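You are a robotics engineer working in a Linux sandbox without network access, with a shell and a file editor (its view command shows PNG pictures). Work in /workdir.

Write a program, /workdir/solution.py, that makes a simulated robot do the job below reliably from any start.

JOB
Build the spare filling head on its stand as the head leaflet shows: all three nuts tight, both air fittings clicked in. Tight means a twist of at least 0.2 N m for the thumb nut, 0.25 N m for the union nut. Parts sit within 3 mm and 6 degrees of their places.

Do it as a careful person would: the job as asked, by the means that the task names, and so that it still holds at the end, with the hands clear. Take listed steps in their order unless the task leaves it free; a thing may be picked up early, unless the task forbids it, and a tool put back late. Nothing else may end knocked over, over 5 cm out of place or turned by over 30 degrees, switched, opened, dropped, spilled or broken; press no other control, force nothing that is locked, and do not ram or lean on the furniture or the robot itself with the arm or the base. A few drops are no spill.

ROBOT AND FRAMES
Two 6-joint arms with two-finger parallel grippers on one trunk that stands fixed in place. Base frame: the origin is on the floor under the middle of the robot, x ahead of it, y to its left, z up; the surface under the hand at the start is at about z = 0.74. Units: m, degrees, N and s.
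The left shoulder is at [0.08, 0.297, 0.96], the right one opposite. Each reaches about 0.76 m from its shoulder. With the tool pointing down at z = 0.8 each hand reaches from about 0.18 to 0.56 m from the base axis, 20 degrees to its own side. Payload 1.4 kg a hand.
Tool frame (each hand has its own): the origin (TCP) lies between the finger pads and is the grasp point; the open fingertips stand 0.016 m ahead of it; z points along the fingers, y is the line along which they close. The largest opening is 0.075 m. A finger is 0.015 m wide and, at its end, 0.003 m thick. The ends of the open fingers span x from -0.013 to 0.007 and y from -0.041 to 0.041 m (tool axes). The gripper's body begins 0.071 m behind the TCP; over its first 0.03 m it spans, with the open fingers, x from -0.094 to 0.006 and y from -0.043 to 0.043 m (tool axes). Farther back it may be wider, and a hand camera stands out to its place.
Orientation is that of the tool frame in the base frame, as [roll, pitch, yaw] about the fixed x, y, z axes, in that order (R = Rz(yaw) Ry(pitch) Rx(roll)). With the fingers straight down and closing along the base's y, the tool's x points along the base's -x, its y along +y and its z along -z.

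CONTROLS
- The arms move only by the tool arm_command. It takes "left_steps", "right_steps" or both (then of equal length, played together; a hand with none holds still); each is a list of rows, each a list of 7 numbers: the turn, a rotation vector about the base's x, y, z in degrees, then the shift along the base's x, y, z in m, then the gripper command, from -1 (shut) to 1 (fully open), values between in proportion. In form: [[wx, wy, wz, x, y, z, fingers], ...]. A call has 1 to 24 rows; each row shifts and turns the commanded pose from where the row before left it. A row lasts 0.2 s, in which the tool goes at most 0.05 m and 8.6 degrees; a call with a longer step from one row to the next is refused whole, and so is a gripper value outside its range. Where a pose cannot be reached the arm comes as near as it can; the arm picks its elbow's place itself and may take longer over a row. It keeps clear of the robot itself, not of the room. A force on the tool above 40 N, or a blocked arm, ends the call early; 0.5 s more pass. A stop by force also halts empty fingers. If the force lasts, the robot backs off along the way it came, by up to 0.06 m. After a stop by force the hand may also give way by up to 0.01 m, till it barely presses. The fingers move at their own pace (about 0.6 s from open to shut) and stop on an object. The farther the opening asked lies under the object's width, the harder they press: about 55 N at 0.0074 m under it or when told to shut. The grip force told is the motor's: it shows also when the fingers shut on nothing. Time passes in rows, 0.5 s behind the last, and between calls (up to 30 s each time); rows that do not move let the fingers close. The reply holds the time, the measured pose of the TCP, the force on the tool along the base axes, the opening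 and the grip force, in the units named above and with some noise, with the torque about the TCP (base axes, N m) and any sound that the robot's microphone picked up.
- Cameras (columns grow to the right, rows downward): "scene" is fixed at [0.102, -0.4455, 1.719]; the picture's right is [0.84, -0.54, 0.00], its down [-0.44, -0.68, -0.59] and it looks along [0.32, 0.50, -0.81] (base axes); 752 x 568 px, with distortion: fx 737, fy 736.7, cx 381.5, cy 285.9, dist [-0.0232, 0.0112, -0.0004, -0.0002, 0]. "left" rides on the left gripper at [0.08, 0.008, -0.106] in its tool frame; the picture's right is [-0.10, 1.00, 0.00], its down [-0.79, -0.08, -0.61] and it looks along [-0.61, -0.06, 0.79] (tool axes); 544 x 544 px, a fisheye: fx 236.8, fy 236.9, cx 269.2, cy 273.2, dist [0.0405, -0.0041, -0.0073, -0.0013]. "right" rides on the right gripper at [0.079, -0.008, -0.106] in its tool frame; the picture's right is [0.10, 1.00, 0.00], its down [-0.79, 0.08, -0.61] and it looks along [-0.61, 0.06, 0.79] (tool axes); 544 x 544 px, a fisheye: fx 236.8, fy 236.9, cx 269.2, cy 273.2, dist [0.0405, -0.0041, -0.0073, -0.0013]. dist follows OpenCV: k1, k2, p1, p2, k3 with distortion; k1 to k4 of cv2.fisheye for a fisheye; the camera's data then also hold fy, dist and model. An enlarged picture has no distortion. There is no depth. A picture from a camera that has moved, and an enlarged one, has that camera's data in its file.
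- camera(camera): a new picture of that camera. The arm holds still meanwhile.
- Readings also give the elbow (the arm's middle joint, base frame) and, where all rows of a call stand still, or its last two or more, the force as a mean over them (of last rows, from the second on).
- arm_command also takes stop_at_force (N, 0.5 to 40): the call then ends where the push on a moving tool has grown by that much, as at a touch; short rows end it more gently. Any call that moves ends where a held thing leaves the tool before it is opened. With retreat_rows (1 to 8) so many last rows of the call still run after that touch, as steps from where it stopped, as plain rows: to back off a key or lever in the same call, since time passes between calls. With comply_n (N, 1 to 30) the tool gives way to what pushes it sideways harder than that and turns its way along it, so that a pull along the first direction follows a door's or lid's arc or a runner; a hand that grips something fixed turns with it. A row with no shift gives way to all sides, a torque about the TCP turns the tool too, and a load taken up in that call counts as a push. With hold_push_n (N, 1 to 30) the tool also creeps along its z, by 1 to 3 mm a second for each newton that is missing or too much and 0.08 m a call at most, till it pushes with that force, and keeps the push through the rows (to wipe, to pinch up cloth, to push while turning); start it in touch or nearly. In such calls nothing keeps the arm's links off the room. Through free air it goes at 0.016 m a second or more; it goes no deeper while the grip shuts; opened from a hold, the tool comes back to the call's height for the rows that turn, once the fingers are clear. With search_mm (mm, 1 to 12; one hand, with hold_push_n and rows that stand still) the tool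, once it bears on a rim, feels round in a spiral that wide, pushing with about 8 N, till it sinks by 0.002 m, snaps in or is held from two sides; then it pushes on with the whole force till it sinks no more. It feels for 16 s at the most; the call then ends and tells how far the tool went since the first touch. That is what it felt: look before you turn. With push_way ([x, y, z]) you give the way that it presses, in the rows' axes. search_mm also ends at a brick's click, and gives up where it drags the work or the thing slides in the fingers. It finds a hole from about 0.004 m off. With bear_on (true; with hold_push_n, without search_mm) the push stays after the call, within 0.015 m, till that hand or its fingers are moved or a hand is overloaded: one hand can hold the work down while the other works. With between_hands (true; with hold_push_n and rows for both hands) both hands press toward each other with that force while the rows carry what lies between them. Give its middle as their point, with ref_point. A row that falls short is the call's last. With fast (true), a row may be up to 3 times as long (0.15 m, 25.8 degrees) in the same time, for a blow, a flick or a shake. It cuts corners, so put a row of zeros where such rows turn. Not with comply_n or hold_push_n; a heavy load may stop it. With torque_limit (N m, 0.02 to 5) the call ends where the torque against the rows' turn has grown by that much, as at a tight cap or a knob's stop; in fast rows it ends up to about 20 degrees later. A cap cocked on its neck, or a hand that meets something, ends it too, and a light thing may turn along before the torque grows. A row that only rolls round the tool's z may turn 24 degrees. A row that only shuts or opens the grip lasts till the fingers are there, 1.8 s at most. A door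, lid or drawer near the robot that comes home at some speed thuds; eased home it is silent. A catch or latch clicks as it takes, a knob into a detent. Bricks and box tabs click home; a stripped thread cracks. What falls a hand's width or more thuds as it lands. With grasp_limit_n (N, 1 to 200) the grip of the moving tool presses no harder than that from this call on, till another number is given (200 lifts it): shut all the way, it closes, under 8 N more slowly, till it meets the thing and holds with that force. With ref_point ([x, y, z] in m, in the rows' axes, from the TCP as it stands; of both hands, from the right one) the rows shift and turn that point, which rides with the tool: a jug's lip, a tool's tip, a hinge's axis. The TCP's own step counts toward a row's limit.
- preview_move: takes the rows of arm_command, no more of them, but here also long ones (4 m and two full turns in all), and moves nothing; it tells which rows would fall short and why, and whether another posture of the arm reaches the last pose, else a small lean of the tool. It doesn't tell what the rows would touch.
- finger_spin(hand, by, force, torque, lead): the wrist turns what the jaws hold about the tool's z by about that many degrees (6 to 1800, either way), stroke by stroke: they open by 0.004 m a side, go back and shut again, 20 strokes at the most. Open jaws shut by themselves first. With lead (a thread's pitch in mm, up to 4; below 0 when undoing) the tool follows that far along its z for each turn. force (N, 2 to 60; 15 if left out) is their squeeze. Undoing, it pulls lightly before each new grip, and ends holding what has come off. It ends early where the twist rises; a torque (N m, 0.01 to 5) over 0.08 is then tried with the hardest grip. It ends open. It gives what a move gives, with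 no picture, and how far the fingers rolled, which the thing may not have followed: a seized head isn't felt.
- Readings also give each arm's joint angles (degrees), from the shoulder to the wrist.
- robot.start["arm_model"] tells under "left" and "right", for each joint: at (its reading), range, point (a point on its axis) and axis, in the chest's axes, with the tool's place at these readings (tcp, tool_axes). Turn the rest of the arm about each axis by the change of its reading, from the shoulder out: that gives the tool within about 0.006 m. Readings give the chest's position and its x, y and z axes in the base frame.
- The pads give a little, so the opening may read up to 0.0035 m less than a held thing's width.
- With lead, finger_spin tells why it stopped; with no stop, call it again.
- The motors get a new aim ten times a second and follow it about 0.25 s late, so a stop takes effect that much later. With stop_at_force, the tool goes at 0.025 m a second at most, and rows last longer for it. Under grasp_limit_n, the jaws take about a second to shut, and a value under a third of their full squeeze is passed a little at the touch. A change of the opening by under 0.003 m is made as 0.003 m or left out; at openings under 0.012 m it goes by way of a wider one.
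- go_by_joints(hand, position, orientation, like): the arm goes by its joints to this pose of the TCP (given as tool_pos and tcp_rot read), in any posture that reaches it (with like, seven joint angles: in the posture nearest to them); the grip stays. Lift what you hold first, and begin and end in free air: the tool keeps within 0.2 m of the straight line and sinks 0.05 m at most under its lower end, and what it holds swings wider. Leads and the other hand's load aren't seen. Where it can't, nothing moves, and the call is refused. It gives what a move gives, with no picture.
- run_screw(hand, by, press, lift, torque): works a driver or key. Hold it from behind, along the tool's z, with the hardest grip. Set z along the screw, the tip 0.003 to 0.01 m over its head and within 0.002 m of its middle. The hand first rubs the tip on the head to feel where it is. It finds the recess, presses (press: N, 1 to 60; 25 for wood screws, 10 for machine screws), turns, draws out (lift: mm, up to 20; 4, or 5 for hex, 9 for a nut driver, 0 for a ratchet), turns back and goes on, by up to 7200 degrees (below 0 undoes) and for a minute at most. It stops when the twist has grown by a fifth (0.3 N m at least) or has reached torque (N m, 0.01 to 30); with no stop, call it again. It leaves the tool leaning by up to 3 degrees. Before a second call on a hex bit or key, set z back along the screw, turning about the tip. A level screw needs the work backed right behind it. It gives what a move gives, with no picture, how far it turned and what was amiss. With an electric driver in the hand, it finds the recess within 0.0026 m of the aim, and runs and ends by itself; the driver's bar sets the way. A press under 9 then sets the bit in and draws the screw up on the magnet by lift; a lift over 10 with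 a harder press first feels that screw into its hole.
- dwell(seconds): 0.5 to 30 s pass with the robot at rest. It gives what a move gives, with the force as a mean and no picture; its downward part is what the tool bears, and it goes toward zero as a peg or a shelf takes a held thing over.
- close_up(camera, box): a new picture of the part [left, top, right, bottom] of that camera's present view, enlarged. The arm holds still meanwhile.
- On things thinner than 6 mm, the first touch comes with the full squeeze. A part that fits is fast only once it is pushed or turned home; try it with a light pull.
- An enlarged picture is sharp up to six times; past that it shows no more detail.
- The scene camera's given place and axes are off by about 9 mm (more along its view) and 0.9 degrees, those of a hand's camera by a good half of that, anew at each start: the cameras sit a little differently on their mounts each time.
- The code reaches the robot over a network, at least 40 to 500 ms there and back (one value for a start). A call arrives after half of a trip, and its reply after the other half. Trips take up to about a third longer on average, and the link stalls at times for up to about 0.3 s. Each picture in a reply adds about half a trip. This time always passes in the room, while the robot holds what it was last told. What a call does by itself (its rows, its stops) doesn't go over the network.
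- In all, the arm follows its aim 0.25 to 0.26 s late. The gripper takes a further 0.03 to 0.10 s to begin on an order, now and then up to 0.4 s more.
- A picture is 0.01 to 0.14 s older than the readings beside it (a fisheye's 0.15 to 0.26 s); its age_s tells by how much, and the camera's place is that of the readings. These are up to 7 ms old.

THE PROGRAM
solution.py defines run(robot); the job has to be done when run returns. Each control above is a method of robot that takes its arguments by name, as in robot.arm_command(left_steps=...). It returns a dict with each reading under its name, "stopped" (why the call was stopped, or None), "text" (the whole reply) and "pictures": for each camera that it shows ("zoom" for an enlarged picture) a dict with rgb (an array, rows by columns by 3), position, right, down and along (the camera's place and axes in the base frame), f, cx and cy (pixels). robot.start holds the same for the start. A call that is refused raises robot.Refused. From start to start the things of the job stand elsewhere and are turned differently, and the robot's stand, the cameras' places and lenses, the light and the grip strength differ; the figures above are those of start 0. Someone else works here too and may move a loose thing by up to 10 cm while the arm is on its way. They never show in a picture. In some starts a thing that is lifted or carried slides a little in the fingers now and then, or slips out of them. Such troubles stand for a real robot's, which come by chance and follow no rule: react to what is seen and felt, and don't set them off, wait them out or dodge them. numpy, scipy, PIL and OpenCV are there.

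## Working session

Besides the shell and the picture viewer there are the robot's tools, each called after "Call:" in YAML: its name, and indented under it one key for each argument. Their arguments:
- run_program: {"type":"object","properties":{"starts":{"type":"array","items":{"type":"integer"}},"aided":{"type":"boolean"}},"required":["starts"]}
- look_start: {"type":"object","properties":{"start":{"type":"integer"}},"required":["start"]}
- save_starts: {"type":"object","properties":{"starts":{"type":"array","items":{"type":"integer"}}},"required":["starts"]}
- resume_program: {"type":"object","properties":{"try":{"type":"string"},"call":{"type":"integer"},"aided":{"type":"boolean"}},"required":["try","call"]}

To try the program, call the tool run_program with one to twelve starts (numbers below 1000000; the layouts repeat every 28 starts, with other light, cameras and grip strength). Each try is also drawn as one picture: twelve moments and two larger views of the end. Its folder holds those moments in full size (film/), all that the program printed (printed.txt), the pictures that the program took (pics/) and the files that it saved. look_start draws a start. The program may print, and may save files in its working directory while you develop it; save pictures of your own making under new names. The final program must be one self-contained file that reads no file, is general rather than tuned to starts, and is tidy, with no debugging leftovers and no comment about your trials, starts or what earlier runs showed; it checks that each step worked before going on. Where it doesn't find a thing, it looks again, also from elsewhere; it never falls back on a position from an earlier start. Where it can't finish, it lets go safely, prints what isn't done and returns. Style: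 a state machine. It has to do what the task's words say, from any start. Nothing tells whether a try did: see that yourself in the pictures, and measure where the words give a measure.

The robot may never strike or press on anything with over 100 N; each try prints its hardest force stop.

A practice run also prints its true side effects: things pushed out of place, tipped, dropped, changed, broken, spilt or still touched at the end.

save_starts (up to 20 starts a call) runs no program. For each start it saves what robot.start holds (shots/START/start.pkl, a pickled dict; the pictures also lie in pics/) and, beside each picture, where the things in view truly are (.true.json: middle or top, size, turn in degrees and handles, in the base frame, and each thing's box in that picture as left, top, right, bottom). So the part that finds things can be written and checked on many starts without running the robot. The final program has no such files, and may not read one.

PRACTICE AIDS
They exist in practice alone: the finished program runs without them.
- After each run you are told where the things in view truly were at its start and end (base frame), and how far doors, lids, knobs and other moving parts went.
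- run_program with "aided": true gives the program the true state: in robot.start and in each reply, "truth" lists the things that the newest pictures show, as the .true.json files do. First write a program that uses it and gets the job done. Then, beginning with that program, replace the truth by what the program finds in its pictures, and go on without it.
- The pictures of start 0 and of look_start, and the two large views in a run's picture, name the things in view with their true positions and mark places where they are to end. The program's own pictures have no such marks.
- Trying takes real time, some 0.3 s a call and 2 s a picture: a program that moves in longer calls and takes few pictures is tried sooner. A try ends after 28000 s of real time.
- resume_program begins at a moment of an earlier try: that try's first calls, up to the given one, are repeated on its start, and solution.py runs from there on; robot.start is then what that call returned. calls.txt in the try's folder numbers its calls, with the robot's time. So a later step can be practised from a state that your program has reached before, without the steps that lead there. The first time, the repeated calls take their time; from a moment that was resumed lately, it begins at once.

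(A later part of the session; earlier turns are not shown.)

```bash
cd /workdir; cat src/k_job.py
```

```text
# --------------------------------------------------------------------------
# The state machine
# --------------------------------------------------------------------------

State = enum.Enum("State", "ORIENT SURVEY CHOOSE SEEK REACH GRASP CARRY SET_DOWN INSERT TAMP SCREW CLICK RELEASE CHECK RECOVER FINISH END")


class Job:
    """Each state is a method of the same name that returns the next state."""
    MOST_TROUBLES = 40
    LOOKOUTS = np.array([(-300, 90, 0), (-300, -170, 0), (-40, -170, 0), (-40, 70, 0),
                         (200, 70, 0), (200, -170, 0), (420, -170, 0), (420, 90, 0)]) * MM

    def __init__(self, robot):
        self.robot, self.world = robot, World()
        ahead = hinge(2, -90 * DEG, (0.52, 0.12, 0.74))
        self.calibration = Calibration({hand: Chain(robot.start, hand) for hand in HANDS}, inv(ahead))
        self.arms = {hand: Arm(robot, hand, self.calibration) for hand in HANDS}
        self.arms["left"].mate, self.arms["right"].mate = self.arms["right"], self.arms["left"]
        self.eyes = Eyes(robot, self.arms, self.calibration, self.world)
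        self.planner = Planner(self.arms, self.calibration, self.world)
        self.finder = Finder(self.world)
        self.move, self.troubles, self.oriented, self.doubted, self.bound = None, 0, False, set(), {}

    def run(self, state=State.ORIENT):
        while state is not State.END:
            try:
                state = getattr(self, state.name.lower())()
            except (Trouble, self.robot.Refused) as trouble:
                print(f"{state.name}: {trouble}")
                self.troubles += 1
                state = State.END if state is State.FINISH else State.RECOVER
            if self.troubles >= self.MOST_TROUBLES and state is not State.END:
                state = State.FINISH

    @property
    def arm(self):
        return self.move.arm

    @property
    def part(self):
        return self.move.part

    # ---- getting about

    def facing(self, arm, target, out, height, tilt, aside=0.0, twist=0.0):
        """The posture with the tool so far out from the shoulder toward a target."""
        turn = bearing(target - arm.foot)
        return arm.solve(pose(arm.foot + heading(turn + aside) * out + EZ * height, leaning(turn + twist, tilt)))

    def apart(self, arm, q, mate_q):
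        mate = arm.mate
        return clearance(*arm_balls(arm.frames(q[None]), OPEN), arm_bodies(mate.frames(mate_q), mate.opening), 0.1)[0]

    def travel(self, arm, q, pace=1.0, onward=()):
        """Goes to a posture; the other arm makes room for it and for the postures that are to follow."""
        mate, self.bound[arm] = arm.mate, arm.frames(q)[-1]
        crowded = min(self.apart(arm, at, mate.q) for at in (q, *onward)) < 25 * MM
        way = None if crowded and not (mate.parked or mate.part) else self.planner.route(arm, q)
        for who in (mate, arm):
            retreat = None if way or who.parked or who.part else self.planner.route(who, who.park)
            if retreat:
                who.glide(retreat)
                way = self.planner.route(arm, q)
        if way is None:
            raise Trouble(f"no free way for the {arm.hand} arm")
        arm.glide(way, pace)

    def spread(self, arm, opening):
        """Sets the opening for the next move, after rising to where the fingers have room for it."""
        openings, bodies = np.linspace(arm.opening, opening, 4), self.world.bodies()
        for way in self.planner.ladder(arm, arm.q):
            if min(self.planner.slack(arm, way[-1][None], width, bodies, 10 * MM)[0] for width in openings) > 4 * MM:
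                if way[1:]:
                    arm.glide(way[1:], 0.4)
                break
        arm.grip = opening

    def shift(self, arm, vector, pace=0.4):
        arm.glide(arm.line(shifted(arm.T, vector)), pace, free=False)

    def post_watcher(self):
        """Brings the idle hand to where its camera sees the part's place from the side."""
        arm, part, mate = self.arm, self.part, self.arm.mate
        lift = EZ * (part.kind.gates[0] - part.kind.drop + 4 * MM)
        working, last = arm.solve([shifted(self.move.place, lift), self.move.place])
        ghost = Body(part.shape, shifted(self.move.place, lift) @ arm.hold)
        bodies = self.world.bodies(part)

        def merit(q):
            if mate.chain.room(q) < 4 * DEG or min(self.apart(mate, q, at) for at in (arm.q, working, last)) < 35 * MM:
                return 0
            if self.planner.slack(mate, q[None], mate.opening, bodies, 30 * MM)[0] < 20 * MM:
                return 0
            view = self.eyes.view(mate.hand, postures={arm.hand: working, mate.hand: q})
            points = apply(ghost.T, part.kind.points)
            sideways = abs(unit(ghost.middle - view.eye) @ self.move.place[:3, 1])
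            return self.eyes.visible(view, points, bodies).mean() * (0.3 + sideways) / (0.2 + norm(ghost.middle - view.eye))

        posts = [self.facing(mate, ghost.middle, out, height, 50 * DEG, aside * DEG) for out in (0.27, 0.33, 0.4)
                 for height in (0.18, 0.24, 0.3) for aside in (-18, 0, 18)]
        best = max(posts, key=merit)
        if merit(best) > 1.25 * merit(mate.q):
            self.spread(mate, OPEN)
            self.travel(mate, best)

    # ---- looking

    def look(self, part):
        """Enlarged, registered views of a part at the stand from the cameras that can see it."""
        points = apply(part.T, part.kind.points)
        low, high = points.min(0) - 18 * MM, points.max(0) + [18 * MM, 18 * MM, 0]
        region = np.array(box(*zip(low - EZ * 20 * MM, high)))
        views = []
        for camera in (*HANDS, "scene"):
            if self.eyes.visible(self.eyes.view(camera), points, self.world.bodies(part)).mean() > 0.1:
                view = self.eyes.zoom(camera, region)
                if self.eyes.register([view], part):
                    views.append(view)
        return views

    def measure(self, part, shift, turn):
        """Corrects the pose of a part at the stand, expected within a shift and a turn."""
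        if not part.adopt(part.sight(self.look(part), self.world.bodies(), np.diag([shift] * 3 + [turn] * 3))):
            raise Trouble(f"the {part.kind.name} is not seen where it should be")
        if self.arm.part is part:
            self.arm.carry(part)

    def eye_on(self, arm, part, spread):
        """Corrects the pose of a part by one hand's own picture; tells if it may well be there."""
        if self.eyes.visible(self.eyes.view(arm.hand), apply(part.T, part.kind.points), self.world.bodies(part)).mean() < 0.4:
            return True
        view = self.eyes.zoom(arm.hand, part.middle + unit(part.shape.corners - part.shape.middle) * (part.shape.radius + 20 * MM))
        return part.adopt(part.sight([view], self.world.bodies(), spread))

    # ---- states

    def clear_scene(self):
        """Folds the arms out of the scene camera's view."""
        for arm in self.arms.values():
            if not arm.parked:
                self.travel(arm, arm.park)

    def sight_from_above(self):
        self.clear_scene()
        cells = self.world.grid(30 * MM).reshape(-1, 3) + EZ * 20 * MM
        views = [self.eyes.take("scene")] + self.eyes.tiles("scene", cells, 2.5, 7)
        if self.eyes.register(views):
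            self.eyes.scene = views[0].T
            return views
        return None

    def sight_of(self, target, stretch):
        """Views of the table round a target from the nearer hand, or None."""
        arm = min(self.arms.values(), key=lambda arm: norm(arm.foot - target))
        share = np.interp(norm(arm.foot - target), [0.2, 0.6], [0, 1])
        for out, height in itertools.product((stretch, stretch / 2, 0), (0.25, 0.29, 0.33)):
            q = self.facing(arm, target, 0.22 + share * (0.19 + out), height, share * (32 + 100 * out) * DEG)
            if arm.chain.room(q) > 3 * DEG and self.planner.slack(arm, q[None], OPEN, self.world.bodies(), 0.1)[0] > 15 * MM:
                self.travel(arm, q)
                cells = self.world.grid(25 * MM).reshape(-1, 3) + EZ * 20 * MM
                whole = self.eyes.take(arm.hand)
                views = [whole] + self.eyes.tiles(arm.hand, cells[np.linalg.norm(cells - target, axis=1) < 0.26], 3.2, 4)
                return views if self.eyes.register(views) else None
        return None

    def orient(self):
        for arm in self.arms.values():
            arm.retake()
            arm.grip = 30 * MM
            arm.glide([arm.FOLDED, arm.park])
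        self.eyes.find_bench()
        for hand, arm in self.arms.items():
            far = min(norm(arm.foot) - 0.03, 0.52)
            arm.glide([arm.FOLDED, self.facing(arm, np.zeros(3), np.clip(far - 0.1, 0.3, 0.42), 0.23, 20 * DEG)])
            self.eyes.find_mount(hand)
            self.eyes.register([self.eyes.take(hand)])
            for out, height, tilt, twist in ((0.33, 0.18, 0, 55), (far, 0.17, 40, 0), (0.33, 0.18, 10, -55), (0.33, 0.22, 55, 0)):
                self.travel(arm, self.facing(arm, np.zeros(3), out, height, tilt * DEG, twist=twist * DEG))
                self.eyes.register([self.eyes.take(hand), self.eyes.zoom(hand, STAND.corners)])
            arm.grip = OPEN
            self.travel(arm, arm.park)
        self.oriented = True
        return State.SURVEY

    def survey(self):
        """Finds all loose parts anew; if one is missing, it looks again from other places."""
        self.finder.charts, self.finder.former = [], [(part.kind, part.T) for part in self.world.loose()]
        for scatter in (0, 70 * MM):
            for target in (None, *self.LOOKOUTS + scatter * RANDOM.uniform(-1, 1, self.LOOKOUTS.shape) * [1, 1, 0]):
                views = self.sight_from_above() if target is None else self.sight_of(target, 2 * scatter)
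                if views:
                    self.finder.chart(views)
            for part in () if scatter else self.world.loose():
                part.T = None
            for chart in self.finder.charts:
                chart.add(self.world.loose())
            self.finder.search()
            if all(part.T is not None for part in self.world.parts):
                break
        self.finder.charts, due = [], self.world.due()
        return State.SEEK if due.T is not None and due.entered else State.CHOOSE

    def choose(self):
        self.move, part = None, self.world.due()
        if part is None:
            return State.FINISH
        if part.T is None:
            return State.SEEK
        if part.seated:
            self.move = self.planner.sweep(part)
            return State.SCREW
        if part.cocked and part.handled % 4:
            self.move = self.planner.straddle(part)
            return State.TAMP
        for loose in self.world.loose() if part.shape in (DISH, PLATE) else ():
            if self.move is None and loose is not part and not loose.handled and self.planner.in_the_way(loose):
                self.move = self.planner.stage(loose)
        self.move = self.move or self.planner.plan(part)
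        if self.move is None:
            part.handled += 1
            raise Trouble(f"no way to take the {part.kind.name}")
        return State.REACH

    def seek(self):
        """Turns both hand cameras to the seat of a part that seems to be in it, or is nowhere else to be found."""
        part = self.world.due()
        for arm in self.arms.values():
            out, height = RANDOM.uniform((0.27, 0.2), (0.33, 0.3))
            self.spread(arm, OPEN)
            self.travel(arm, self.facing(arm, part.seat[:3, 3], out, height, 40 * DEG))
        if part.T is None:
            print(f"SEEK: the {part.kind.name} is not on the bench")
            self.troubles += 5
            part.T = part.seat
        self.move = Move(0, part, arm, 0, OPEN, None, None, part.seat, True)
        return State.CHECK

    def holding(self):
        """Tells by the fingers' opening if the part is between them."""
        arm, width = self.arm, self.move.width
        return max(width - 5.5 * MM, 0.8 * MM) < arm.opening < width + 3 * MM

    def grasp_pose(self):
        """The tool's pose on the part; at a lying part the fingertips stay just off what it lies on."""
        T = self.part.T @ self.move.grip
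        sunk = self.part.floor(self.part.T) - apply(T, both_fingers(self.move.width)[:, :3])[:, 2].min()
        return shifted(T, EZ * max(0, sunk + 0.3 * MM) * (self.part.T[2, 2] < 0.9))

    def reach(self):
        arm, part = self.arm, self.part
        self.spread(arm, self.move.opening)
        self.travel(arm, arm.solve(shifted(self.grasp_pose(), EZ * HOVER)), onward=[arm.solve(self.grasp_pose())])
        views = [self.eyes.take(arm.hand), self.eyes.take("scene")]
        self.eyes.register(views[:1])
        for moved in set(self.finder.gone(views)) - self.doubted:
            self.doubted.add(moved)
            raise Trouble(f"the {moved.kind.name} has been moved")
        if not self.eye_on(arm, part, np.diag([3 * MM, 3 * MM, 1.5 * MM, 0.4 * DEG, 0.4 * DEG, 1.5 * DEG])):
            self.finder.refuted.append((part.kind, part.T))
            raise Trouble(f"the {part.kind.name} is not where it seemed to be")
        return State.GRASP

    def grasp(self):
        arm, part, move = self.arm, self.part, self.move
        T = self.grasp_pose()
        for lift in (24 * MM, 12 * MM) if move.tight else ():
            arm.settle(shifted(T, EZ * lift), PAD, along=3 * MM)
        arm.glide(arm.line(shifted(T, EZ * 1.5 * MM)), 0.25)
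        arm.settle(T, PAD, across=1.5 * MM)
        self.eye_on(arm, part, np.diag([1.5 * MM] * 3 + [0.3 * DEG] * 3))
        arm.settle(self.grasp_pose(), PAD, across=1.2 * MM)
        arm.fingers(0, part.kind.squeeze)
        arm.relax()
        part.handled += 1
        self.troubles += part.handled > 5
        askew = abs(move.grip[2, 1]) > (0.2 if arm.opening > move.width + 3 * MM else 0.8)
        if askew:
            move.width = max(arm.opening, 10 * MM)
        if not self.holding():
            raise Trouble(f"the fingers are {arm.opening / MM:.0f} mm apart on the {part.kind.name}")
        move.origin, self.doubted, arm.heard = part.T, set(), ""
        arm.carry(part)
        if askew:
            self.planner.aside(move)
        else:
            pinched = apply(move.grip, PAD)
            arm.hold = turned(arm.hold, swing(arm.hold[:3, 2], arm.hold[:3, 2] * [1, 0, 1]), apply(arm.hold, pinched))
            arm.hold[1, 3] -= apply(arm.hold, pinched)[1]
        if move.final and part.entered and not part.kind.hoop and part.handled % 2 == 0:
            return State.INSERT
        self.shift(arm, EZ * HOVER, 0.25)
        if not self.holding():
            raise Trouble(f"the {part.kind.name} did not come along")
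        return State.CARRY

    def carry(self):
        arm, part, move = self.arm, self.part, self.move
        lift = self.planner.entry(part) if move.final else HOVER
        goal = part.kind.nearest(shifted(move.goal, EZ * lift), move.place @ arm.hold)
        if part.entered:
            self.shift(arm, EZ * (self.planner.entry(part) - self.height()), 0.25)
        self.travel(arm, arm.solve(goal @ inv(arm.hold)), 0.8, [arm.solve(move.place)])
        return State.INSERT if move.final else State.SET_DOWN

    def tool_for(self, goal, lift=0.0):
        return self.part.kind.nearest(shifted(goal, EZ * lift), self.part.T) @ inv(self.arm.hold)

    def set_down(self):
        arm, part = self.arm, self.part
        self.eye_on(arm, part, np.diag([2 * MM] * 3 + [2 * DEG] * 3))
        arm.carry(part)
        arm.press(arm.line(self.tool_for(self.move.goal, -1.5 * MM)), PAD, 1.5, pace=0.2)
        return State.RELEASE

    def align(self, gate, guided=False):
        """Brings the part just over a gate, so that a dip of the shoulder lands it in the middle."""
        arm, part = self.arm, self.part
        nose, over, across = EZ * part.kind.nose, 5 * MM, 1.5 * MM if guided else 0.45 * MM
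        for attempt in range(6):
            point = apply(arm.hold, nose)
            way = EZ if guided else arm.jacobian(arm.q, point)[:3, 1]
            way = unit(way * np.sign(way[2]))
            goal = shifted(self.tool_for(part.seat, gate), way * over)
            miss = apply(goal, point) - apply(arm.T, point)
            if attempt and norm(np.cross(miss, way)) < across + 0.1 * MM * (attempt + 1) and abs(miss @ way) < 4 * MM:
                return
            if norm(miss) > 8 * MM or miss[2] > over - MM:
                arm.glide(arm.line(shifted(goal, EZ * 2 * MM)), 0.25, free=miss[2] < 0)
            arm.settle(goal, point, way, across, 2.5 * MM, part.kind.turn, tries=10, sink=over - 0.5 * MM)
            self.measure(part, 1.3 * MM, 1 * DEG)

    def height(self):
        return self.part.T[2, 3] - self.part.seat[2, 3]

    def dip(self, depth, pushes):
        """Lowers the part by the shoulder alone, pushing harder while it hangs; tells if it got down."""
        arm = self.arm
        point = apply(arm.hold, EZ * self.part.kind.nose)
        goal = arm.q + np.eye(6)[1] * (depth - self.height()) / arm.jacobian(arm.q, point)[2, 1]
        for force, shake in pushes:
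            if self.height() > depth + 2.2 * MM:
                arm.press([goal], point, force, shake, 2, pace=0.15)
        return self.height() <= depth + 2.2 * MM

    def insert(self):
        arm, part, kind = self.arm, self.part, self.part.kind
        self.post_watcher()
        self.measure(part, 3.2 * MM, 2 * DEG)
        for gate in kind.gates[kind.gates < self.height() + 3 * MM]:
            for attempt in range(5):
                self.align(gate, guided=gate < kind.gates[0])
                if self.dip(max(gate - (3.7 if kind.click else 5) * MM, kind.drop), ((1, 0), (3, 0.6 * DEG), (5, 1.6 * DEG))):
                    break
                self.shift(arm, EZ * (gate + 5 * MM - self.height()))
            else:
                raise Trouble(f"the {kind.name} does not go in")
        if kind.coil:
            self.align(2.5 * MM)
            self.dip(MM, [(0.5, 0)])
        for force, shake in () if kind.coil else ((2, 0), (5, 0.6 * DEG), (8, 1.6 * DEG)):
            if self.height() > kind.drop + kind.thread + MM:
                way = arm.line(self.tool_for(part.seat, kind.drop + kind.thread))
                arm.press(way, apply(arm.hold, EZ * kind.nose), force, shake, 2)
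        arm.relax()
        if not part.entered:
            raise Trouble(f"the {kind.name} has missed its seat")
        return State.CLICK if kind.click else State.RELEASE

    def tamp(self):
        """Presses a cocked ring down with the fingertips."""
        arm, T = self.arm, self.move.place
        self.part.handled += 1
        self.spread(arm, self.move.opening)
        self.travel(arm, arm.solve(shifted(T, EZ * HOVER)), onward=[arm.solve(T)])
        self.look(self.part)
        for lift in (19, 13, 8, 4):
            arm.settle(shifted(T, EZ * lift * MM), PAD, across=0.8 * MM, along=2 * MM, tries=8 if lift > 10 else 4)
        arm.press(arm.line(T), PAD, 3, 0.6 * DEG)
        arm.relax()
        arm.fingers(self.move.opening + 12 * MM)
        self.shift(arm, EZ * HOVER, 0.25)
        return State.CHECK

    def screw(self):
        """Runs a nut down with a grip that slips at a safe torque; once the nut resists, it grips harder."""
        arm, part, kind, move, tools = self.arm, self.part, self.part.kind, self.move, self.move.grip
        self.spread(arm, move.opening)
        point, left, torque, proofs = inv(tools[0])[:3, 3], self.height(), 0, 0
        postures = arm.solve(shifted(part.seat, EZ * left) @ tools)
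        self.travel(arm, arm.solve(shifted(part.seat @ tools[0], EZ * (left + HOVER))), onward=postures)
        arm.glide(arm.line(shifted(part.seat @ tools[0], EZ * left)), 0.25)
        idle = [arm.stroke(postures, point, 0)]
        while proofs < 2:
            if left < -2 * kind.pitch:
                raise Trouble(f"the {kind.name} does not come tight")
            proving, part.T = torque > 0.13 and left < 1.5 * MM, shifted(part.seat, EZ * max(left, 0))
            postures = arm.solve(part.T @ tools[-6 * proving:])
            arm.glide(list(postures[-2::-1]))
            arm.fingers(0, (0.85 + 0.6 * proving) / move.width + 3)
            if not self.holding():
                raise Trouble(f"the fingers miss the {kind.name}")
            reading = arm.stroke(postures, point, 4)
            torque = reading - np.median(idle)
            idle += [reading - 0.04] * int(left > 2 * MM)
            proofs = proofs + 1 if proving and torque > kind.torque + 0.03 else 0
            left -= kind.pitch * (len(postures) - 1) / 36
            arm.relax()
            arm.fingers(move.opening)
        part.firm = True
        self.shift(arm, EZ * HOVER, 0.25)
        return State.CHECK

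    def snapped(self):
        return self.part.kind.click and ("snap" in self.arm.heard or "click" in self.arm.heard)

    def click(self):
        """Presses a fitting harder and harder till it is heard to snap in."""
        arm, part = self.arm, self.part
        for force in (12, 19, 26, 32):
            with contextlib.suppress(Stop):
                arm.press([arm.solve(shifted(arm.T, -EZ * max(self.height(), MM)))], arm.hold[:3, 3], force, 0.5 * DEG)
            arm.relax()
            if self.snapped():
                return State.RELEASE
            self.measure(part, 1.5 * MM, 2 * DEG)
            if self.height() > 4 * MM:
                break
        raise Trouble(f"the {part.kind.name} does not click in")

    def release(self):
        """Lets go; fingers that have no room to open take the part a little higher first."""
        arm, opening = self.arm, min(self.move.width + 11 * MM, OPEN)
        self.part.firm |= self.snapped()
        arm.relax()
        arm.carry(None)
        arm.fingers(opening)
        for _ in range(3):
            if arm.opening < self.move.width + 3 * MM:
                arm.fingers(0, self.part.kind.squeeze)
                self.shift(arm, EZ * 4 * MM)
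                arm.fingers(opening)
        self.shift(arm, EZ * HOVER, 0.25)
        if self.move.final:
            return State.CHECK
        self.part.T = shifted(self.part.kind.nearest(self.move.goal, self.part.T), gap(self.move.goal, self.part.T)[0] * [1, 1, 0])
        return State.CHOOSE

    def check(self):
        """Looks for the part in its seat and on the way into it; one that sits badly is taken up again."""
        part, kind, fits = self.part, self.part.kind, []
        home = part.T = kind.nearest(shifted(part.seat, EZ * np.clip(self.height(), 0, kind.thread)), part.T)
        if not (kind.click and part.firm):
            views = self.look(part)
            for T in (home, *[kind.nearest(shifted(part.seat, EZ * gate), home) for gate in kind.gates]):
                if not fits or fits[0].credit < 0.6:
                    part.T = T
                    fits.append(part.sight(views, self.world.bodies(), np.diag([1.5 * MM, 1.5 * MM, 2.5 * MM] + [2 * DEG] * 3)))
            if not part.adopt(max(fits, key=lambda fit: fit.credit + 0.04 * (fit is fits[0]))):
                part.T, part.seated = None, False
                raise Trouble(f"the {kind.name} is not seen in its place")
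        shift, turn = gap(kind.nearest(part.seat, part.T), part.T)
        centred = not kind.coil or norm(shift[:2]) < (1.6 + 0.4 * part.handled) * MM
        level = -2.6 * MM < shift[2] < kind.thread + 2.6 * MM and norm(turn) < 6 * DEG
        part.firm &= shift[2] < 2.6 * MM or not kind.thread
        part.seated = centred and level and (part.firm or not kind.click)
        part.done = part.seated and part.firm
        if part.done:
            self.planner.failures.clear()
        elif not part.seated:
            print(f"CHECK: the {kind.name} is {norm(shift) / MM:.1f} mm and {norm(turn) / DEG:.0f} degrees off")
            self.troubles += 1
        return State.CHOOSE

    def recover(self):
        """With the part still in hand, tries again or puts it back; else frees the hand and surveys the bench."""
        if self.move is None:
            return State.SURVEY if self.oriented else State.ORIENT
        arm, part, move = self.arm, self.part, self.move
        move.setbacks += 1
        self.planner.failures.append((arm, self.bound[arm]))
        if arm.part and self.holding() and move.setbacks < 4 and not self.snapped():
            if move.setbacks > 1:
                move.goal, move.place, move.final = move.origin, move.origin @ inv(arm.hold), False
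            return State.CARRY
        if arm.part and move.final and norm((part.middle - part.seat[:3, 3])[:2]) < 15 * MM and move.setbacks < 6:
            return State.RELEASE
        if arm.part:
            arm.carry(None)
            part.T = None
        if arm.grip < move.width:
            arm.fingers(move.opening)
        self.move = None
        self.travel(arm, arm.park, 0.5)
        return State.SEEK if part is self.world.due() and part.T is not None and part.entered else State.SURVEY

    def finish(self):
        undone = [part.kind.name for part in self.world.parts if not part.done]
        print("Not done: " + ", ".join(undone) if undone else "The filling head is built.")
        for arm in self.arms.values():
            arm.carry(None)
            arm.fingers(max(arm.grip, arm.opening + 10 * MM))
            way = self.planner.route(arm, arm.park)
            if way:
                arm.glide(way)
        return State.END


def run(robot):
    Job(robot).run()
```

```bash
cd /workdir; cat src/c_robot.py src/g_parts.py src/h_sight.py
```

```text
# --------------------------------------------------------------------------
# The robot's own shape (tool axes, mm)
# --------------------------------------------------------------------------

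def finger_section(z):
    """At height z: the finger's far edge in x, and its thickness."""
    heights = [-72, -58, -44, -30, -11, 12, 16]
    return np.interp(z, heights, [-95, -95, -63, -48, -30, -9.5, -5.5]), np.interp(z, heights, [30, 30, 21, 15.5, 7.6, 3.5, 3])


def finger_shape(side):
    def rim(z):
        far, thick = finger_section(z)
        return box((far - 1.2, 7.5), (-0.3 * side, (thick + 1) * side), (z + 1.2 * (z > 15),))
    return Shape(*[Hull(sum(map(rim, heights), []), DARK) for heights in ((16, -11), (-11, -44), (-44, -58, -72))])


def finger_balls():
    """Points on a finger, each with the distance that it should keep."""
    points = []
    for z in (16, 11, 5, -2, -11, -21, -32, -45, -58):
        far, thick = finger_section(z)
        for x in np.linspace(far, 6, 2 + int((6 - far) / (11 - z / 5))):
            points += [(x, y, z, 2.5 - z / 30) for y in np.linspace(0, thick, 2 + int(thick / 16))]
    return np.array(points) * MM


def balls(radius, a, b=None):
    """Rows of a centre and a radius that fill the way from a to b."""
    count = 1 if b is None else 2 + int(norm(np.subtract(a, b)) / radius)
    return np.hstack([np.linspace(a, a if b is None else b, count), np.full((count, 1), radius)]) * MM


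FINGERS = {side: finger_shape(side) for side in (1, -1)}
FINGER_LINES = ([(6, 0.2, 15.7), (6, 2.2, 15.7)], [(5.5, 3.15, 14), (5.5, 7.55, -11), (5.5, 22.8, -48)],
                [(5, 0.1, 16), (-4, 0.1, 16)], [(-9.2, 0.1, 12), (-18.2, 0.1, 1.4), (-47.5, 2.2, -30)])
FINGER_EDGES = {side: Shape(Wire(*[np.array(line) * (1, side, 1) for line in FINGER_LINES])) for side in (1, -1)}
FINGER_BALLS = finger_balls()
PAD = np.array([0, 0, 11.5]) * MM
PALM = Shape(Hull(box((-97, 8), (-47, 47), (-70, -98)), DARK), rod(32, -200, -98, DARK, (-44, 0)))
CAMERA = Shape(Hull(box((-16, 76), (-14, 14), (-116, -132)), DARK), Hull(box((70, 108), (-24, 24), (-102, -140)), DARK))
UPPER_ARM = Shape(Hull(box((-42, 42), (-48, 48), (-45, 305)), LIGHT))
FOREARM = Shape(Hull(box((-35, 35), (-42, 42), (-35, 35)) + box((20, 80), (-42, 42), (25, 95)), DARK),
                Hull(box((60, 282), (-42, 42), (25, 95)), LIGHT))
WRIST = Shape(Hull(box((0, 108), (-40, 40), (-36, 104)), DARK))
HAND_BALLS = np.vstack([balls(14, (x, -34, -84), (x, 34, -84)) for x in (-84, -64, -44, -24, -4)]
                       + [balls(31, (-44, 0, -110), (-44, 0, -185)), balls(18, (-82, 0, -105)),
                          balls(10, (0, 0, -125), (70, 0, -123)), balls(17, (89, -9, -121), (89, 9, -121))])
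TRUNK = Shape(Hull(box((-60, 164), (-460, 460), (835, 890)), DARK), *[rod(48, 890, 1000, DARK, (65, y)) for y in (-298, 298)])
LINK_BALLS = [balls(48, (0, 0, 200), (0, 0, 264)), balls(42, (40, 0, 55), (245, 0, 60)), balls(38, (74, 0, 0), (74, 0, 72))]


def arm_bodies(frames, opening, with_camera=True):
    """The bodies of an arm with these link frames, as they hide things in pictures."""
    T = frames[-1]
    fingers = [Body(shape, T @ pose(EY * side * opening / 2)) for side, shape in FINGERS.items()]
    links = [Body(shape, frame) for shape, frame in zip((UPPER_ARM, FOREARM, WRIST, PALM), frames)]
    return fingers + links + [Body(CAMERA, T)] * with_camera


def both_fingers(opening):
    one = FINGER_BALLS + [0, opening / 2, 0, 0]
    return np.vstack([one, one * [1, -1, 1, 1]])


def arm_balls(frames, opening, load=()):
    """Centres and radii of balls that hold an arm and its margins, for stacks of link frames."""
    hand = np.vstack([both_fingers(opening), HAND_BALLS + [0, 0, 0, 4 * MM], *load])
    groups = [link + [0, 0, 0, 10 * MM] for link in LINK_BALLS] + [hand]
    return (np.concatenate([apply_each(frame, group[:, :3]) for frame, group in zip(frames, groups)], 1),
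            np.concatenate([group[:, 3] for group in groups]))


# --------------------------------------------------------------------------
# The job: what goes where, in the leaflet's order
# --------------------------------------------------------------------------

class Kind:
    """A kind of part. Lengths are given in mm, angles in degrees.

    seat: height of its foot once it is fitted. pinches: where the fingertips
    go, as a point, the turn of the hand, the width and a cost. gates: heights over the
    seat at which it enters a close fit. rests: the tilts at which it can lie.
    folds: how many turns about its axis look alike (0: all). drop: how far
    over the seat the fingers have to let go. nose: the height on the part
    that has to meet the first gate. thread: its length and pitch. torque:
    what counts as tight. hoop: it is pinched by its wall. coil: its wire.
    """
    TILTS = np.array([*range(-130, 141, 10), 35, 45, 55, 160]) * DEG

    def __init__(self, name, shape, weight, seat, pinches, gates, rests, folds=0, squeeze=200, drop=0, nose=0,
                 thread=(0, 0), torque=0, click=False, hoop=False, coil=None):
        self.name, self.shape, self.weight, self.folds, self.squeeze = name, shape, weight, folds, squeeze
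        self.seat, self.gates, self.drop, self.click = seat * MM, np.array(gates) * MM, drop * MM, click
        (self.thread, self.pitch), self.torque, self.hoop = np.array(thread) * MM, torque, hoop
        self.nose, self.coil = nose * MM, coil
        self.turn = min(1.5 * DEG, 0.6 * MM / shape.radius * (1 if folds else 2))
        self.pinches = [(np.array(point) * MM, turn * DEG, width * MM, cost) for point, turn, width, cost in pinches]
        self.turns = hinge(2, np.linspace(0, 2 * math.pi, folds or 24, endpoint=False))
        self.points = shape.creases(max(4 * MM, shape.radius / 6))[:, :3]
        self.rests = [self.resting(rot(EY * tilt * DEG) @ rot(EZ * roll * DEG)) for tilt in rests
                      for roll in ((0, 90) if folds and tilt % 180 else (0,))]

    def resting(self, rotation):
        """The pose with this rotation on the table, its middle over the origin."""
        middle = rotation @ self.shape.middle
        return pose((-middle[0], -middle[1], -(self.points @ rotation[2]).min()), rotation)

    def grips(self):
        """Poses of the tool in the part's axes, with the width held and a cost."""
        found = []
        for (point, turn, width, cost), tilt in itertools.product(self.pinches, self.TILTS):
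            rise = (6 * abs(math.sin(tilt)) + 4.5 * max(math.cos(tilt), 0)) * MM
            T = pose(point + EZ * rise, leaning(turn, tilt)) @ pose(-PAD + EZ * 2 * MM * (width > 35 * MM and tilt > 1))
            fingers = both_fingers(width + 6 * MM)
            if self.hoop or self.shape.distance(apply(T, np.vstack([fingers, HAND_BALLS])[:, :3])).min() > 1.5 * MM:
                found.append((T, width, cost))
        return [np.array(column) for column in zip(*found)]

    def apart(self, poses, T):
        """How far the part's ends lie from where they are at pose T, for each of some poses."""
        ends = self.shape.corners[[0, -1]] * (1 if self.folds else EZ)
        return np.linalg.norm(apply_each(poses, ends) - apply(T, ends), axis=2).max(1)

    def nearest(self, goal, T):
        """Of the poses that look like the goal, the one nearest to T."""
        if not self.folds:
            return pose(goal[:3, 3], rot(swing(T[:3, 2], goal[:3, 2])) @ T[:3, :3])
        return max(goal @ self.turns, key=lambda option: option[:3, 0] @ T[:3, 0])


def around(height, width, turns=(0,), at=(0, 0), cost=0):
    return [((*at, height), turn, width, cost) for turn in turns]


def fitting_pinches(width):
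    return around(16, width) + around(10, width + 1.4, cost=2) + around(23.5, width, cost=2)


DISH_PINCHES = [pinch for aside in (0, -1, 1) for turns, at in (((90, 270), (39.1, 13 * aside)), ((0, 180), (26 * aside, 26.1)))
                for pinch in around(8 + 3 * abs(aside), 1.8, turns, at, 3 * abs(aside))]
GRIPPER_PINCHES = [pinch for height, cost in ((67, 0), (42, 2)) for width, turn in ((31.8, 90), (27.8, 0))
                   for pinch in around(height, width, [turn], cost=cost)]
BUFFERS = Kind("buffer", BUFFER, 0.05, 78, around(2.5, 22), [36], [0, 90], squeeze=11)
THUMB_NUTS = Kind("thumb nut", THUMB_NUT, 0.55, 100, around(8.5, 26), [14], [0, 54, 90, 180], thread=(7, 1.25), torque=0.2)
STEPS = [
    (BUFFERS, -POST_X, None),
    (BUFFERS, POST_X, None),
    (Kind("drip dish", DISH, 0.2, 8, DISH_PINCHES + around(6, 54, cost=5), [5], [0, 90, 180], folds=2), VALVE_X, None),
    (Kind("carrier plate", PLATE, 3.2, 90, around(1, 31, (90, 270), (-4, 0)) + around(1, 60, (0, 180), (-4, 0)),
          [24], [0], folds=1), 0, None),
    (THUMB_NUTS, -POST_X, None),
    (THUMB_NUTS, POST_X, None),
    (Kind("valve body", VALVE_BODY, 3.5, 45.3, around(66, 49, range(0, 180, 15)) + around(30, 49, (0, 90), cost=2),
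          [54.5, 6.7], [0, 90, 180], folds=2), VALVE_X, PLATE),
    (Kind("nozzle liner", LINER, 1.1, 33, around(92, 41) + around(55, 41, cost=2), [74.5], [0, 58, 70, 82, 90, 180], drop=2, nose=16), VALVE_X, VALVE_BODY),
    (Kind("valve stem", STEM, 1.0, 54.5, around(86, 10) + around(14, 17.4, cost=2), [25], [0, 83], nose=30), VALVE_X, LINER),
    (Kind("valve gasket", GASKET, 0.03, 124, around(1.3, 3.4, (0, 180), (0, 22.7)), [12], [0], drop=10.7, hoop=True), VALVE_X, LINER),
    (Kind("valve spring", SPRING, 0.05, 114.1, around(19, 25) + around(22, 25, cost=1.5), [22], [0, 90],
          drop=4, coil=SPRING_WIRE), VALVE_X, LINER),
    (Kind("air cylinder", CYLINDER, 1.5, 129, around(33, 40), [7], [0, 97, 180]), VALVE_X, LINER),
    (Kind("union nut", UNION_NUT, 2.0, 113.6, around(18, 58.5), [33.4], [0, 90, 180], nose=30, thread=(4.5, 1.5), torque=0.25), VALVE_X, CYLINDER),
    (Kind("photo eye", PHOTO_EYE, 0.2, 80, around(30, 14.7), [20], [0, 93]), EYE_X, PLATE),
    (Kind("cap gripper", CAP_GRIPPER, 1.4, 41.7, GRIPPER_PINCHES, [58.3, 36.3], [0, 85, 180], folds=2), WINDOW_X, PLATE),
    (Kind("black air fitting", BLACK_FITTING, 0.05, 112.8, fitting_pinches(12.6), [9], [91, 0, 180], click=True),
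     WINDOW_X, CAP_GRIPPER),
    (Kind("blue air fitting", BLUE_FITTING, 0.05, 168.3, fitting_pinches(14.6), [9], [91, 0, 180], click=True),
     VALVE_X, CYLINDER),
]


class Part(Body):
    """A part of the job, to be fitted into its host. Its pose T is None while its place is unknown."""

    def __init__(self, kind, x, host):
        super().__init__(kind.shape, None)
        self.kind, self.host, self.drawn = kind, host, pose((x * MM, 0, kind.seat))
        self.seated, self.firm, self.done, self.handled = False, not (kind.thread or kind.click), False, 0

    @property
    def seat(self):
        """Its place as drawn, shifted by the play that its host has taken up."""
        if self.host is None or not self.host.seated:
            return self.drawn
        mouth = np.append(self.drawn[:2, 3], self.host.kind.seat + self.host.shape.high[2])
        play = apply(self.host.T @ inv(self.host.kind.nearest(self.host.drawn, self.host.T)), mouth) - mouth
        return shifted(self.drawn, np.clip(play, -1.5 * MM, 1.5 * MM) * [1, 1, 0] / (2 if self.kind.coil else 1))

    @property
    def entered(self):
        """Tells if it is in its seat, or on its way into it."""
        shift, turn = gap(self.kind.nearest(self.seat, self.T), self.T)
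        return norm(shift[:2]) < 7 * MM and -8 * MM < shift[2] < self.kind.gates[0] + 3 * MM and norm(turn) < 20 * DEG

    @property
    def cocked(self):
        """Tells if it is a ring that hangs askew on its host."""
        shift = gap(self.seat, self.T)[0]
        return self.kind.hoop and norm(shift[:2]) < 3.5 * MM and abs(shift[2]) < 9 * MM

    def sight(self, views, bodies, spread):
        """The best match of the part near its supposed pose; a coil is tried in several turns."""
        coil, others = self.kind.coil, [body for body in bodies if body is not self]
        guesses = [Body(coil, self.T @ turn) for turn in self.kind.turns[::3]] if coil else [self]
        if coil:
            spread = np.vstack([spread, twists(turns=[self.T[:3, 2] * 12 * DEG])])
        return max((Sighting(views, guess, others).fit(spread, 2 if coil else 5) for guess in guesses), key=lambda seen: seen.credit)

    def adopt(self, seen):
        """Takes the pose of a sighting if that is sure, and tells if it is."""
        if seen.credit > 0.39:
            self.T = self.kind.nearest(seen.T, self.T)
        return seen.credit > 0.39

    def floor(self, T):
        return apply(T, self.kind.points)[:, 2].min()


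class World:
    """All that is known to be on and around the bench."""
    AREA = np.array([[-428, -270], [550, 320]]) * MM

    def __init__(self):
        self.table, self.stand = Body(TABLE, pose()), Body(STAND, pose())
        self.posts = [Body(POST, pose(EX * x * MM)) for x in (-POST_X, POST_X)]
        self.holder, self.rest = Body(HOLDER, pose((-0.26, -0.05, 0))), Body(REST, pose((0.29, -0.16, 0)))
        self.bench = [self.stand, *self.posts, self.holder, self.rest, self.table]
        self.surroundings, self.leaflet = Body(SURROUNDINGS, pose()), Body(LEAFLET, pose(EY * 0.1))
        self.parts = []
        for kind, x, host in STEPS:
            self.parts.append(Part(kind, x, next((part for part in self.parts if part.shape is host), None)))

    def due(self):
        """The part whose turn it is, or None."""
        return next((part for part in self.parts if not part.done), None)

    def fixed(self, but=None):
        return self.bench + [part for part in self.parts if part.seated and part is not but]

    def loose(self):
        return [part for part in self.parts if part.T is not None and not part.seated]

    def bodies(self, *but):
        return [*self.bench, self.leaflet] + [part for part in self.parts if part.T is not None and part not in but]

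    def before(self, part):
        """The bench as it will be when it is this part's turn, without the loose parts."""
        return [*self.bench, self.leaflet] + [Body(p.shape, p.drawn) for p in self.parts[:self.parts.index(part)]]

    def grid(self, step):
        xs, ys = (np.arange(low + step / 2, high, step) for low, high in self.AREA.T)
        return np.stack([*np.meshgrid(xs, ys), np.zeros((len(ys), len(xs)))], -1)


# --------------------------------------------------------------------------
# Taking pictures whose viewpoints are known
# --------------------------------------------------------------------------

class Eyes:
    """The three cameras."""
    MOST_ZOOM = 6
    SCENE_SPREAD = np.diag([5 * MM, 5 * MM, 8 * MM] + [0.9 * DEG] * 3)

    def __init__(self, robot, arms, calibration, world):
        self.robot, self.arms, self.calibration, self.world = robot, arms, calibration, world
        self.first = robot.start["pictures"]
        self.mounts = {hand: inv(arm.chain.tool(arm.q)) @ View(self.first[hand]).told for hand, arm in arms.items()}
        self.scene = calibration.base @ View(self.first["scene"]).told

    def view(self, camera, picture=None, postures=None):
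        """A view from this camera with the arms where they are, or in other postures."""
        view = View(picture or self.first[camera])
        frames = {hand: arm.frames((postures or {}).get(hand)) for hand, arm in self.arms.items()}
        view.camera = camera
        view.T = self.scene if camera == "scene" else frames[camera][-1] @ self.mounts[camera]
        for hand, arm in self.arms.items():
            view.screens += arm_bodies(frames[hand], arm.opening, hand != camera)
        return view

    def take(self, camera):
        return self.view(camera, self.robot.camera(camera=camera)["pictures"][camera])

    def enlarge(self, camera, middle, zoom):
        size = self.view(camera).lens.size
        span = np.rint(size / np.clip(zoom, 1.5, self.MOST_ZOOM))
        middle = np.clip(middle, span / 2, size - span / 2)
        while camera in HANDS and norm(abs(middle - size / 2) + span / 2) > 0.6 * size[0]:
            middle += 0.03 * (size / 2 - middle)
        corner = np.clip(np.rint(middle - span / 2), 0, size - span)
        reply = self.robot.close_up(camera=camera, box=[int(edge) for edge in (*corner, *corner + span)])
        return self.view(camera, reply["pictures"]["zoom"])

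    def zoom(self, camera, points):
        """An enlarged picture that just holds these points."""
        whole = self.view(camera)
        pixels = np.clip(whole.pixels(points), 0, whole.lens.size)
        low, high = pixels.min(0), pixels.max(0)
        return self.enlarge(camera, (low + high) / 2, (whole.lens.size / (high - low + 1)).min())

    def visible(self, view, points, bodies=()):
        return view.lens.covers(view.pixels(points)) & in_sight(points, view.eye, [*view.screens, *bodies])

    def tiles(self, camera, points, zoom, most):
        """Enlarged pictures that together show these points."""
        whole = self.view(camera)
        pixels = whole.pixels(points[self.visible(whole, points, [self.world.leaflet])])
        pixels = pixels[whole.lens.covers(pixels, 22 * whole.lens.fisheye)]
        half, enough, views = whole.lens.size / zoom / 2, len(pixels) / 50, []
        while len(pixels) > enough and len(views) < most:
            inside = (abs(pixels[:, None] - pixels) < half - 3).all(-1)
            chosen = inside[inside.sum(1).argmax()]
            views.append(self.enlarge(camera, (pixels[chosen].min(0) + pixels[chosen].max(0)) / 2, zoom))
            pixels = pixels[~chosen]
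        return views

    def register(self, views, but=None):
        """Corrects the pose of views from one place by the fixed things in them; tells if it could."""
        camera = views[0].camera
        arm = self.arms.get(camera)
        if arm is None:
            about, spread = np.zeros(3), self.SCENE_SPREAD / (10 if but else 2)
        else:
            about, spread = arm.T[:3, 3], root(self.calibration.doubt(camera, arm.q)) * (1 if but else 2)
        match = Match(views, self.world.fixed(but), self.world.bodies(), about).fit(spread, 2 if but else 8)
        if match.support < 0.3 or match.count < 60:
            return False
        for view in views:
            view.T = inv(match.M) @ view.T
        if arm is not None and match.support > 0.38:
            self.calibration.learn(camera, arm.q, inv(match.M) @ arm.T, match.information / 2)
        return True

    def find_bench(self):
        """Finds the bench and the leaflet in the scene camera's picture."""
        view = self.take("scene")
        match = Match([view], self.world.bench, spacing=3).search(twists([EX * 0.25, EY * 0.12]), 2)
        view.T, base = inv(match.M) @ view.T, inv(match.M) @ self.calibration.base
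        match = Match([view], self.world.bench, spacing=3).fit(1.5 * self.SCENE_SPREAD, 25)
        if match.support < 0.3:
            raise Trouble("the stand is not in sight")
        self.scene = view.T = inv(match.M) @ view.T
        self.calibration.begin(base)
        tries = [Match([view], [Body(LEAFLET_EDGES, hinge(2, turn * DEG, EY * 0.15))], about=EY * 0.15)
                 .search(twists([EX * 0.16, EY * 0.09]), 2) for turn in range(-20, 21, 2)]
        best = max(tries, key=lambda match: match.score).refine(twists([EX * 0.1, EY * 0.1], [EZ * 3 * DEG]))
        self.world.leaflet.T = best.M @ best.bodies[0].T

    def find_mount(self, hand):
        """Finds how a hand's camera sits, by the fingers in its pictures."""
        arm = self.arms[hand]
        views = [self.take(hand), self.zoom(hand, apply(arm.T, np.array(box((-20, 10), (-28, 28), (-10, 20))) * MM))]
        fingers = [Body(shape, pose(EY * side * arm.opening / 2)) for side, shape in FINGER_EDGES.items()]
        for view in views:
            view.T, view.screens = self.mounts[hand], []
        rough = Match(views[:1], fingers, about=views[0].eye, spacing=2).search(twists(np.eye(3) * 14 * MM), 1.5)
        rough.refine(np.diag([5 * MM] * 3 + [0.5 * DEG] * 3))
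        fine = Match(views, fingers, about=views[0].eye, spacing=3)
        fine.twist = rough.twist
        fine.refine(np.diag([5 * MM] * 3 + [0.5 * DEG] * 3), (4, 3, 2, 1.5))
        if fine.support > 0.5:
            self.mounts[hand] = inv(fine.M) @ self.mounts[hand]
        return fine.support > 0.5
```

```bash
cd /workdir; cat dev/ck.py; cat dev/f.sh; . dev/f.sh; f 032_start36 1145 1165 260; sed -n 1150,1162p runs/032_start36/calls.txt | cut -c1-600
```

```text
exec(open('/workdir/dev/lib.py').read())
def items(r):
    with open(f'/workdir/runs/{r}/log.pkl','rb') as f:
        while True:
            try: yield pickle.load(f)
            except Exception: return
class _R: pass
def restore(run, call):
    name, d, tr = pickle.load(open(f'/workdir/runs/{run}/ck/{call}.pkl', 'rb')); robot=_R()
    robot.start = pickle.load(open(f'/workdir/runs/{run}/start.pkl', 'rb')); job = Job(robot); P = job.world.parts
    vars(job).update(d['job']); vars(job.calibration).update(d['cal']); job.eyes.mounts, job.eyes.scene = d['eyes']; job.world.leaflet.T = d['leaflet']
    for p, v in zip(P, d['parts']): vars(p).update(v)
    for h, (v, i) in d['arms'].items(): vars(job.arms[h]).update(v); job.arms[h].part = None if i is None else P[i]
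    if d['move']: job.move = Move(**{**d['move'], 'part': P[d['move']['part']], 'arm': job.arms[d['move']['arm']]})
    job.truth=tr
    return job
f () 
{ 
    awk -v a=$2 -v b=$3 '/^[A-Z_]+ call /{c=$3} c>=a && c<=b' runs/$1/dev.txt | grep -v "^ *reg\|^CHOOSE call\|^CHECK call" | sed -E 's/ [lrs][^ ]* 0\.[0-9]+\/[0-9]+ [0-9.]+mm [0-9.]+°(\|[lrs][^ ]* 0\.[0-9]+\/[0-9]+ [0-9.]+mm [0-9.]+°)*//' | cut -c1-${4:-230}
}
  checked #101 union nut sup 0.55 0.67/298 off [-0.73  0.5   2.15] [-0.29 -0.4   0.  ] true-est [ 0.8 -1.3 -1.7] tilt 0 yaw 163 foot 114
REACH call 1155 t 1906.6 cpu 133 photo eye left final cost 0.2 tilt 20
   !! 1156 {'stopped': 'stopped in row 7 (left hand): the force on the tool passed its limit at 234 N (the readings are from after the stop); the commanded pose is now the measured one'}
REACH: the left arm stopped in row 7 (left hand): the force on the tool passed its limit at 234 N (the readings are from after the stop); the commanded pose is now the measured one
RECOVER call 1158 t 1914.3 cpu 133
SURVEY call 1161 t 1928.6 cpu 133
  found 9 gripper 64 [-14, -128, 40] | eye 55 [-395, -166, 23] | fitting 67 [-255, 132, 8][-0.99, 0.17, -0.02] | fitting 51 [-176, -152, 7][-0.46, 0.89, -0.02] MISSING []
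1150 1899.3 s arm_command
1151 1902.1 s arm_command
1152 1902.9 s arm_command
1153 1903.9 s arm_command
1154 1906.6 s arm_command
1155 1906.7 s close_up
1156 1912.6 s arm_command
1157 1913.5 s go_by_joints
1158 1914.3 s go_by_joints
1159 1919.2 s arm_command
1160 1924.0 s arm_command
1161 1928.6 s arm_command
1162 1928.7 s camera
```

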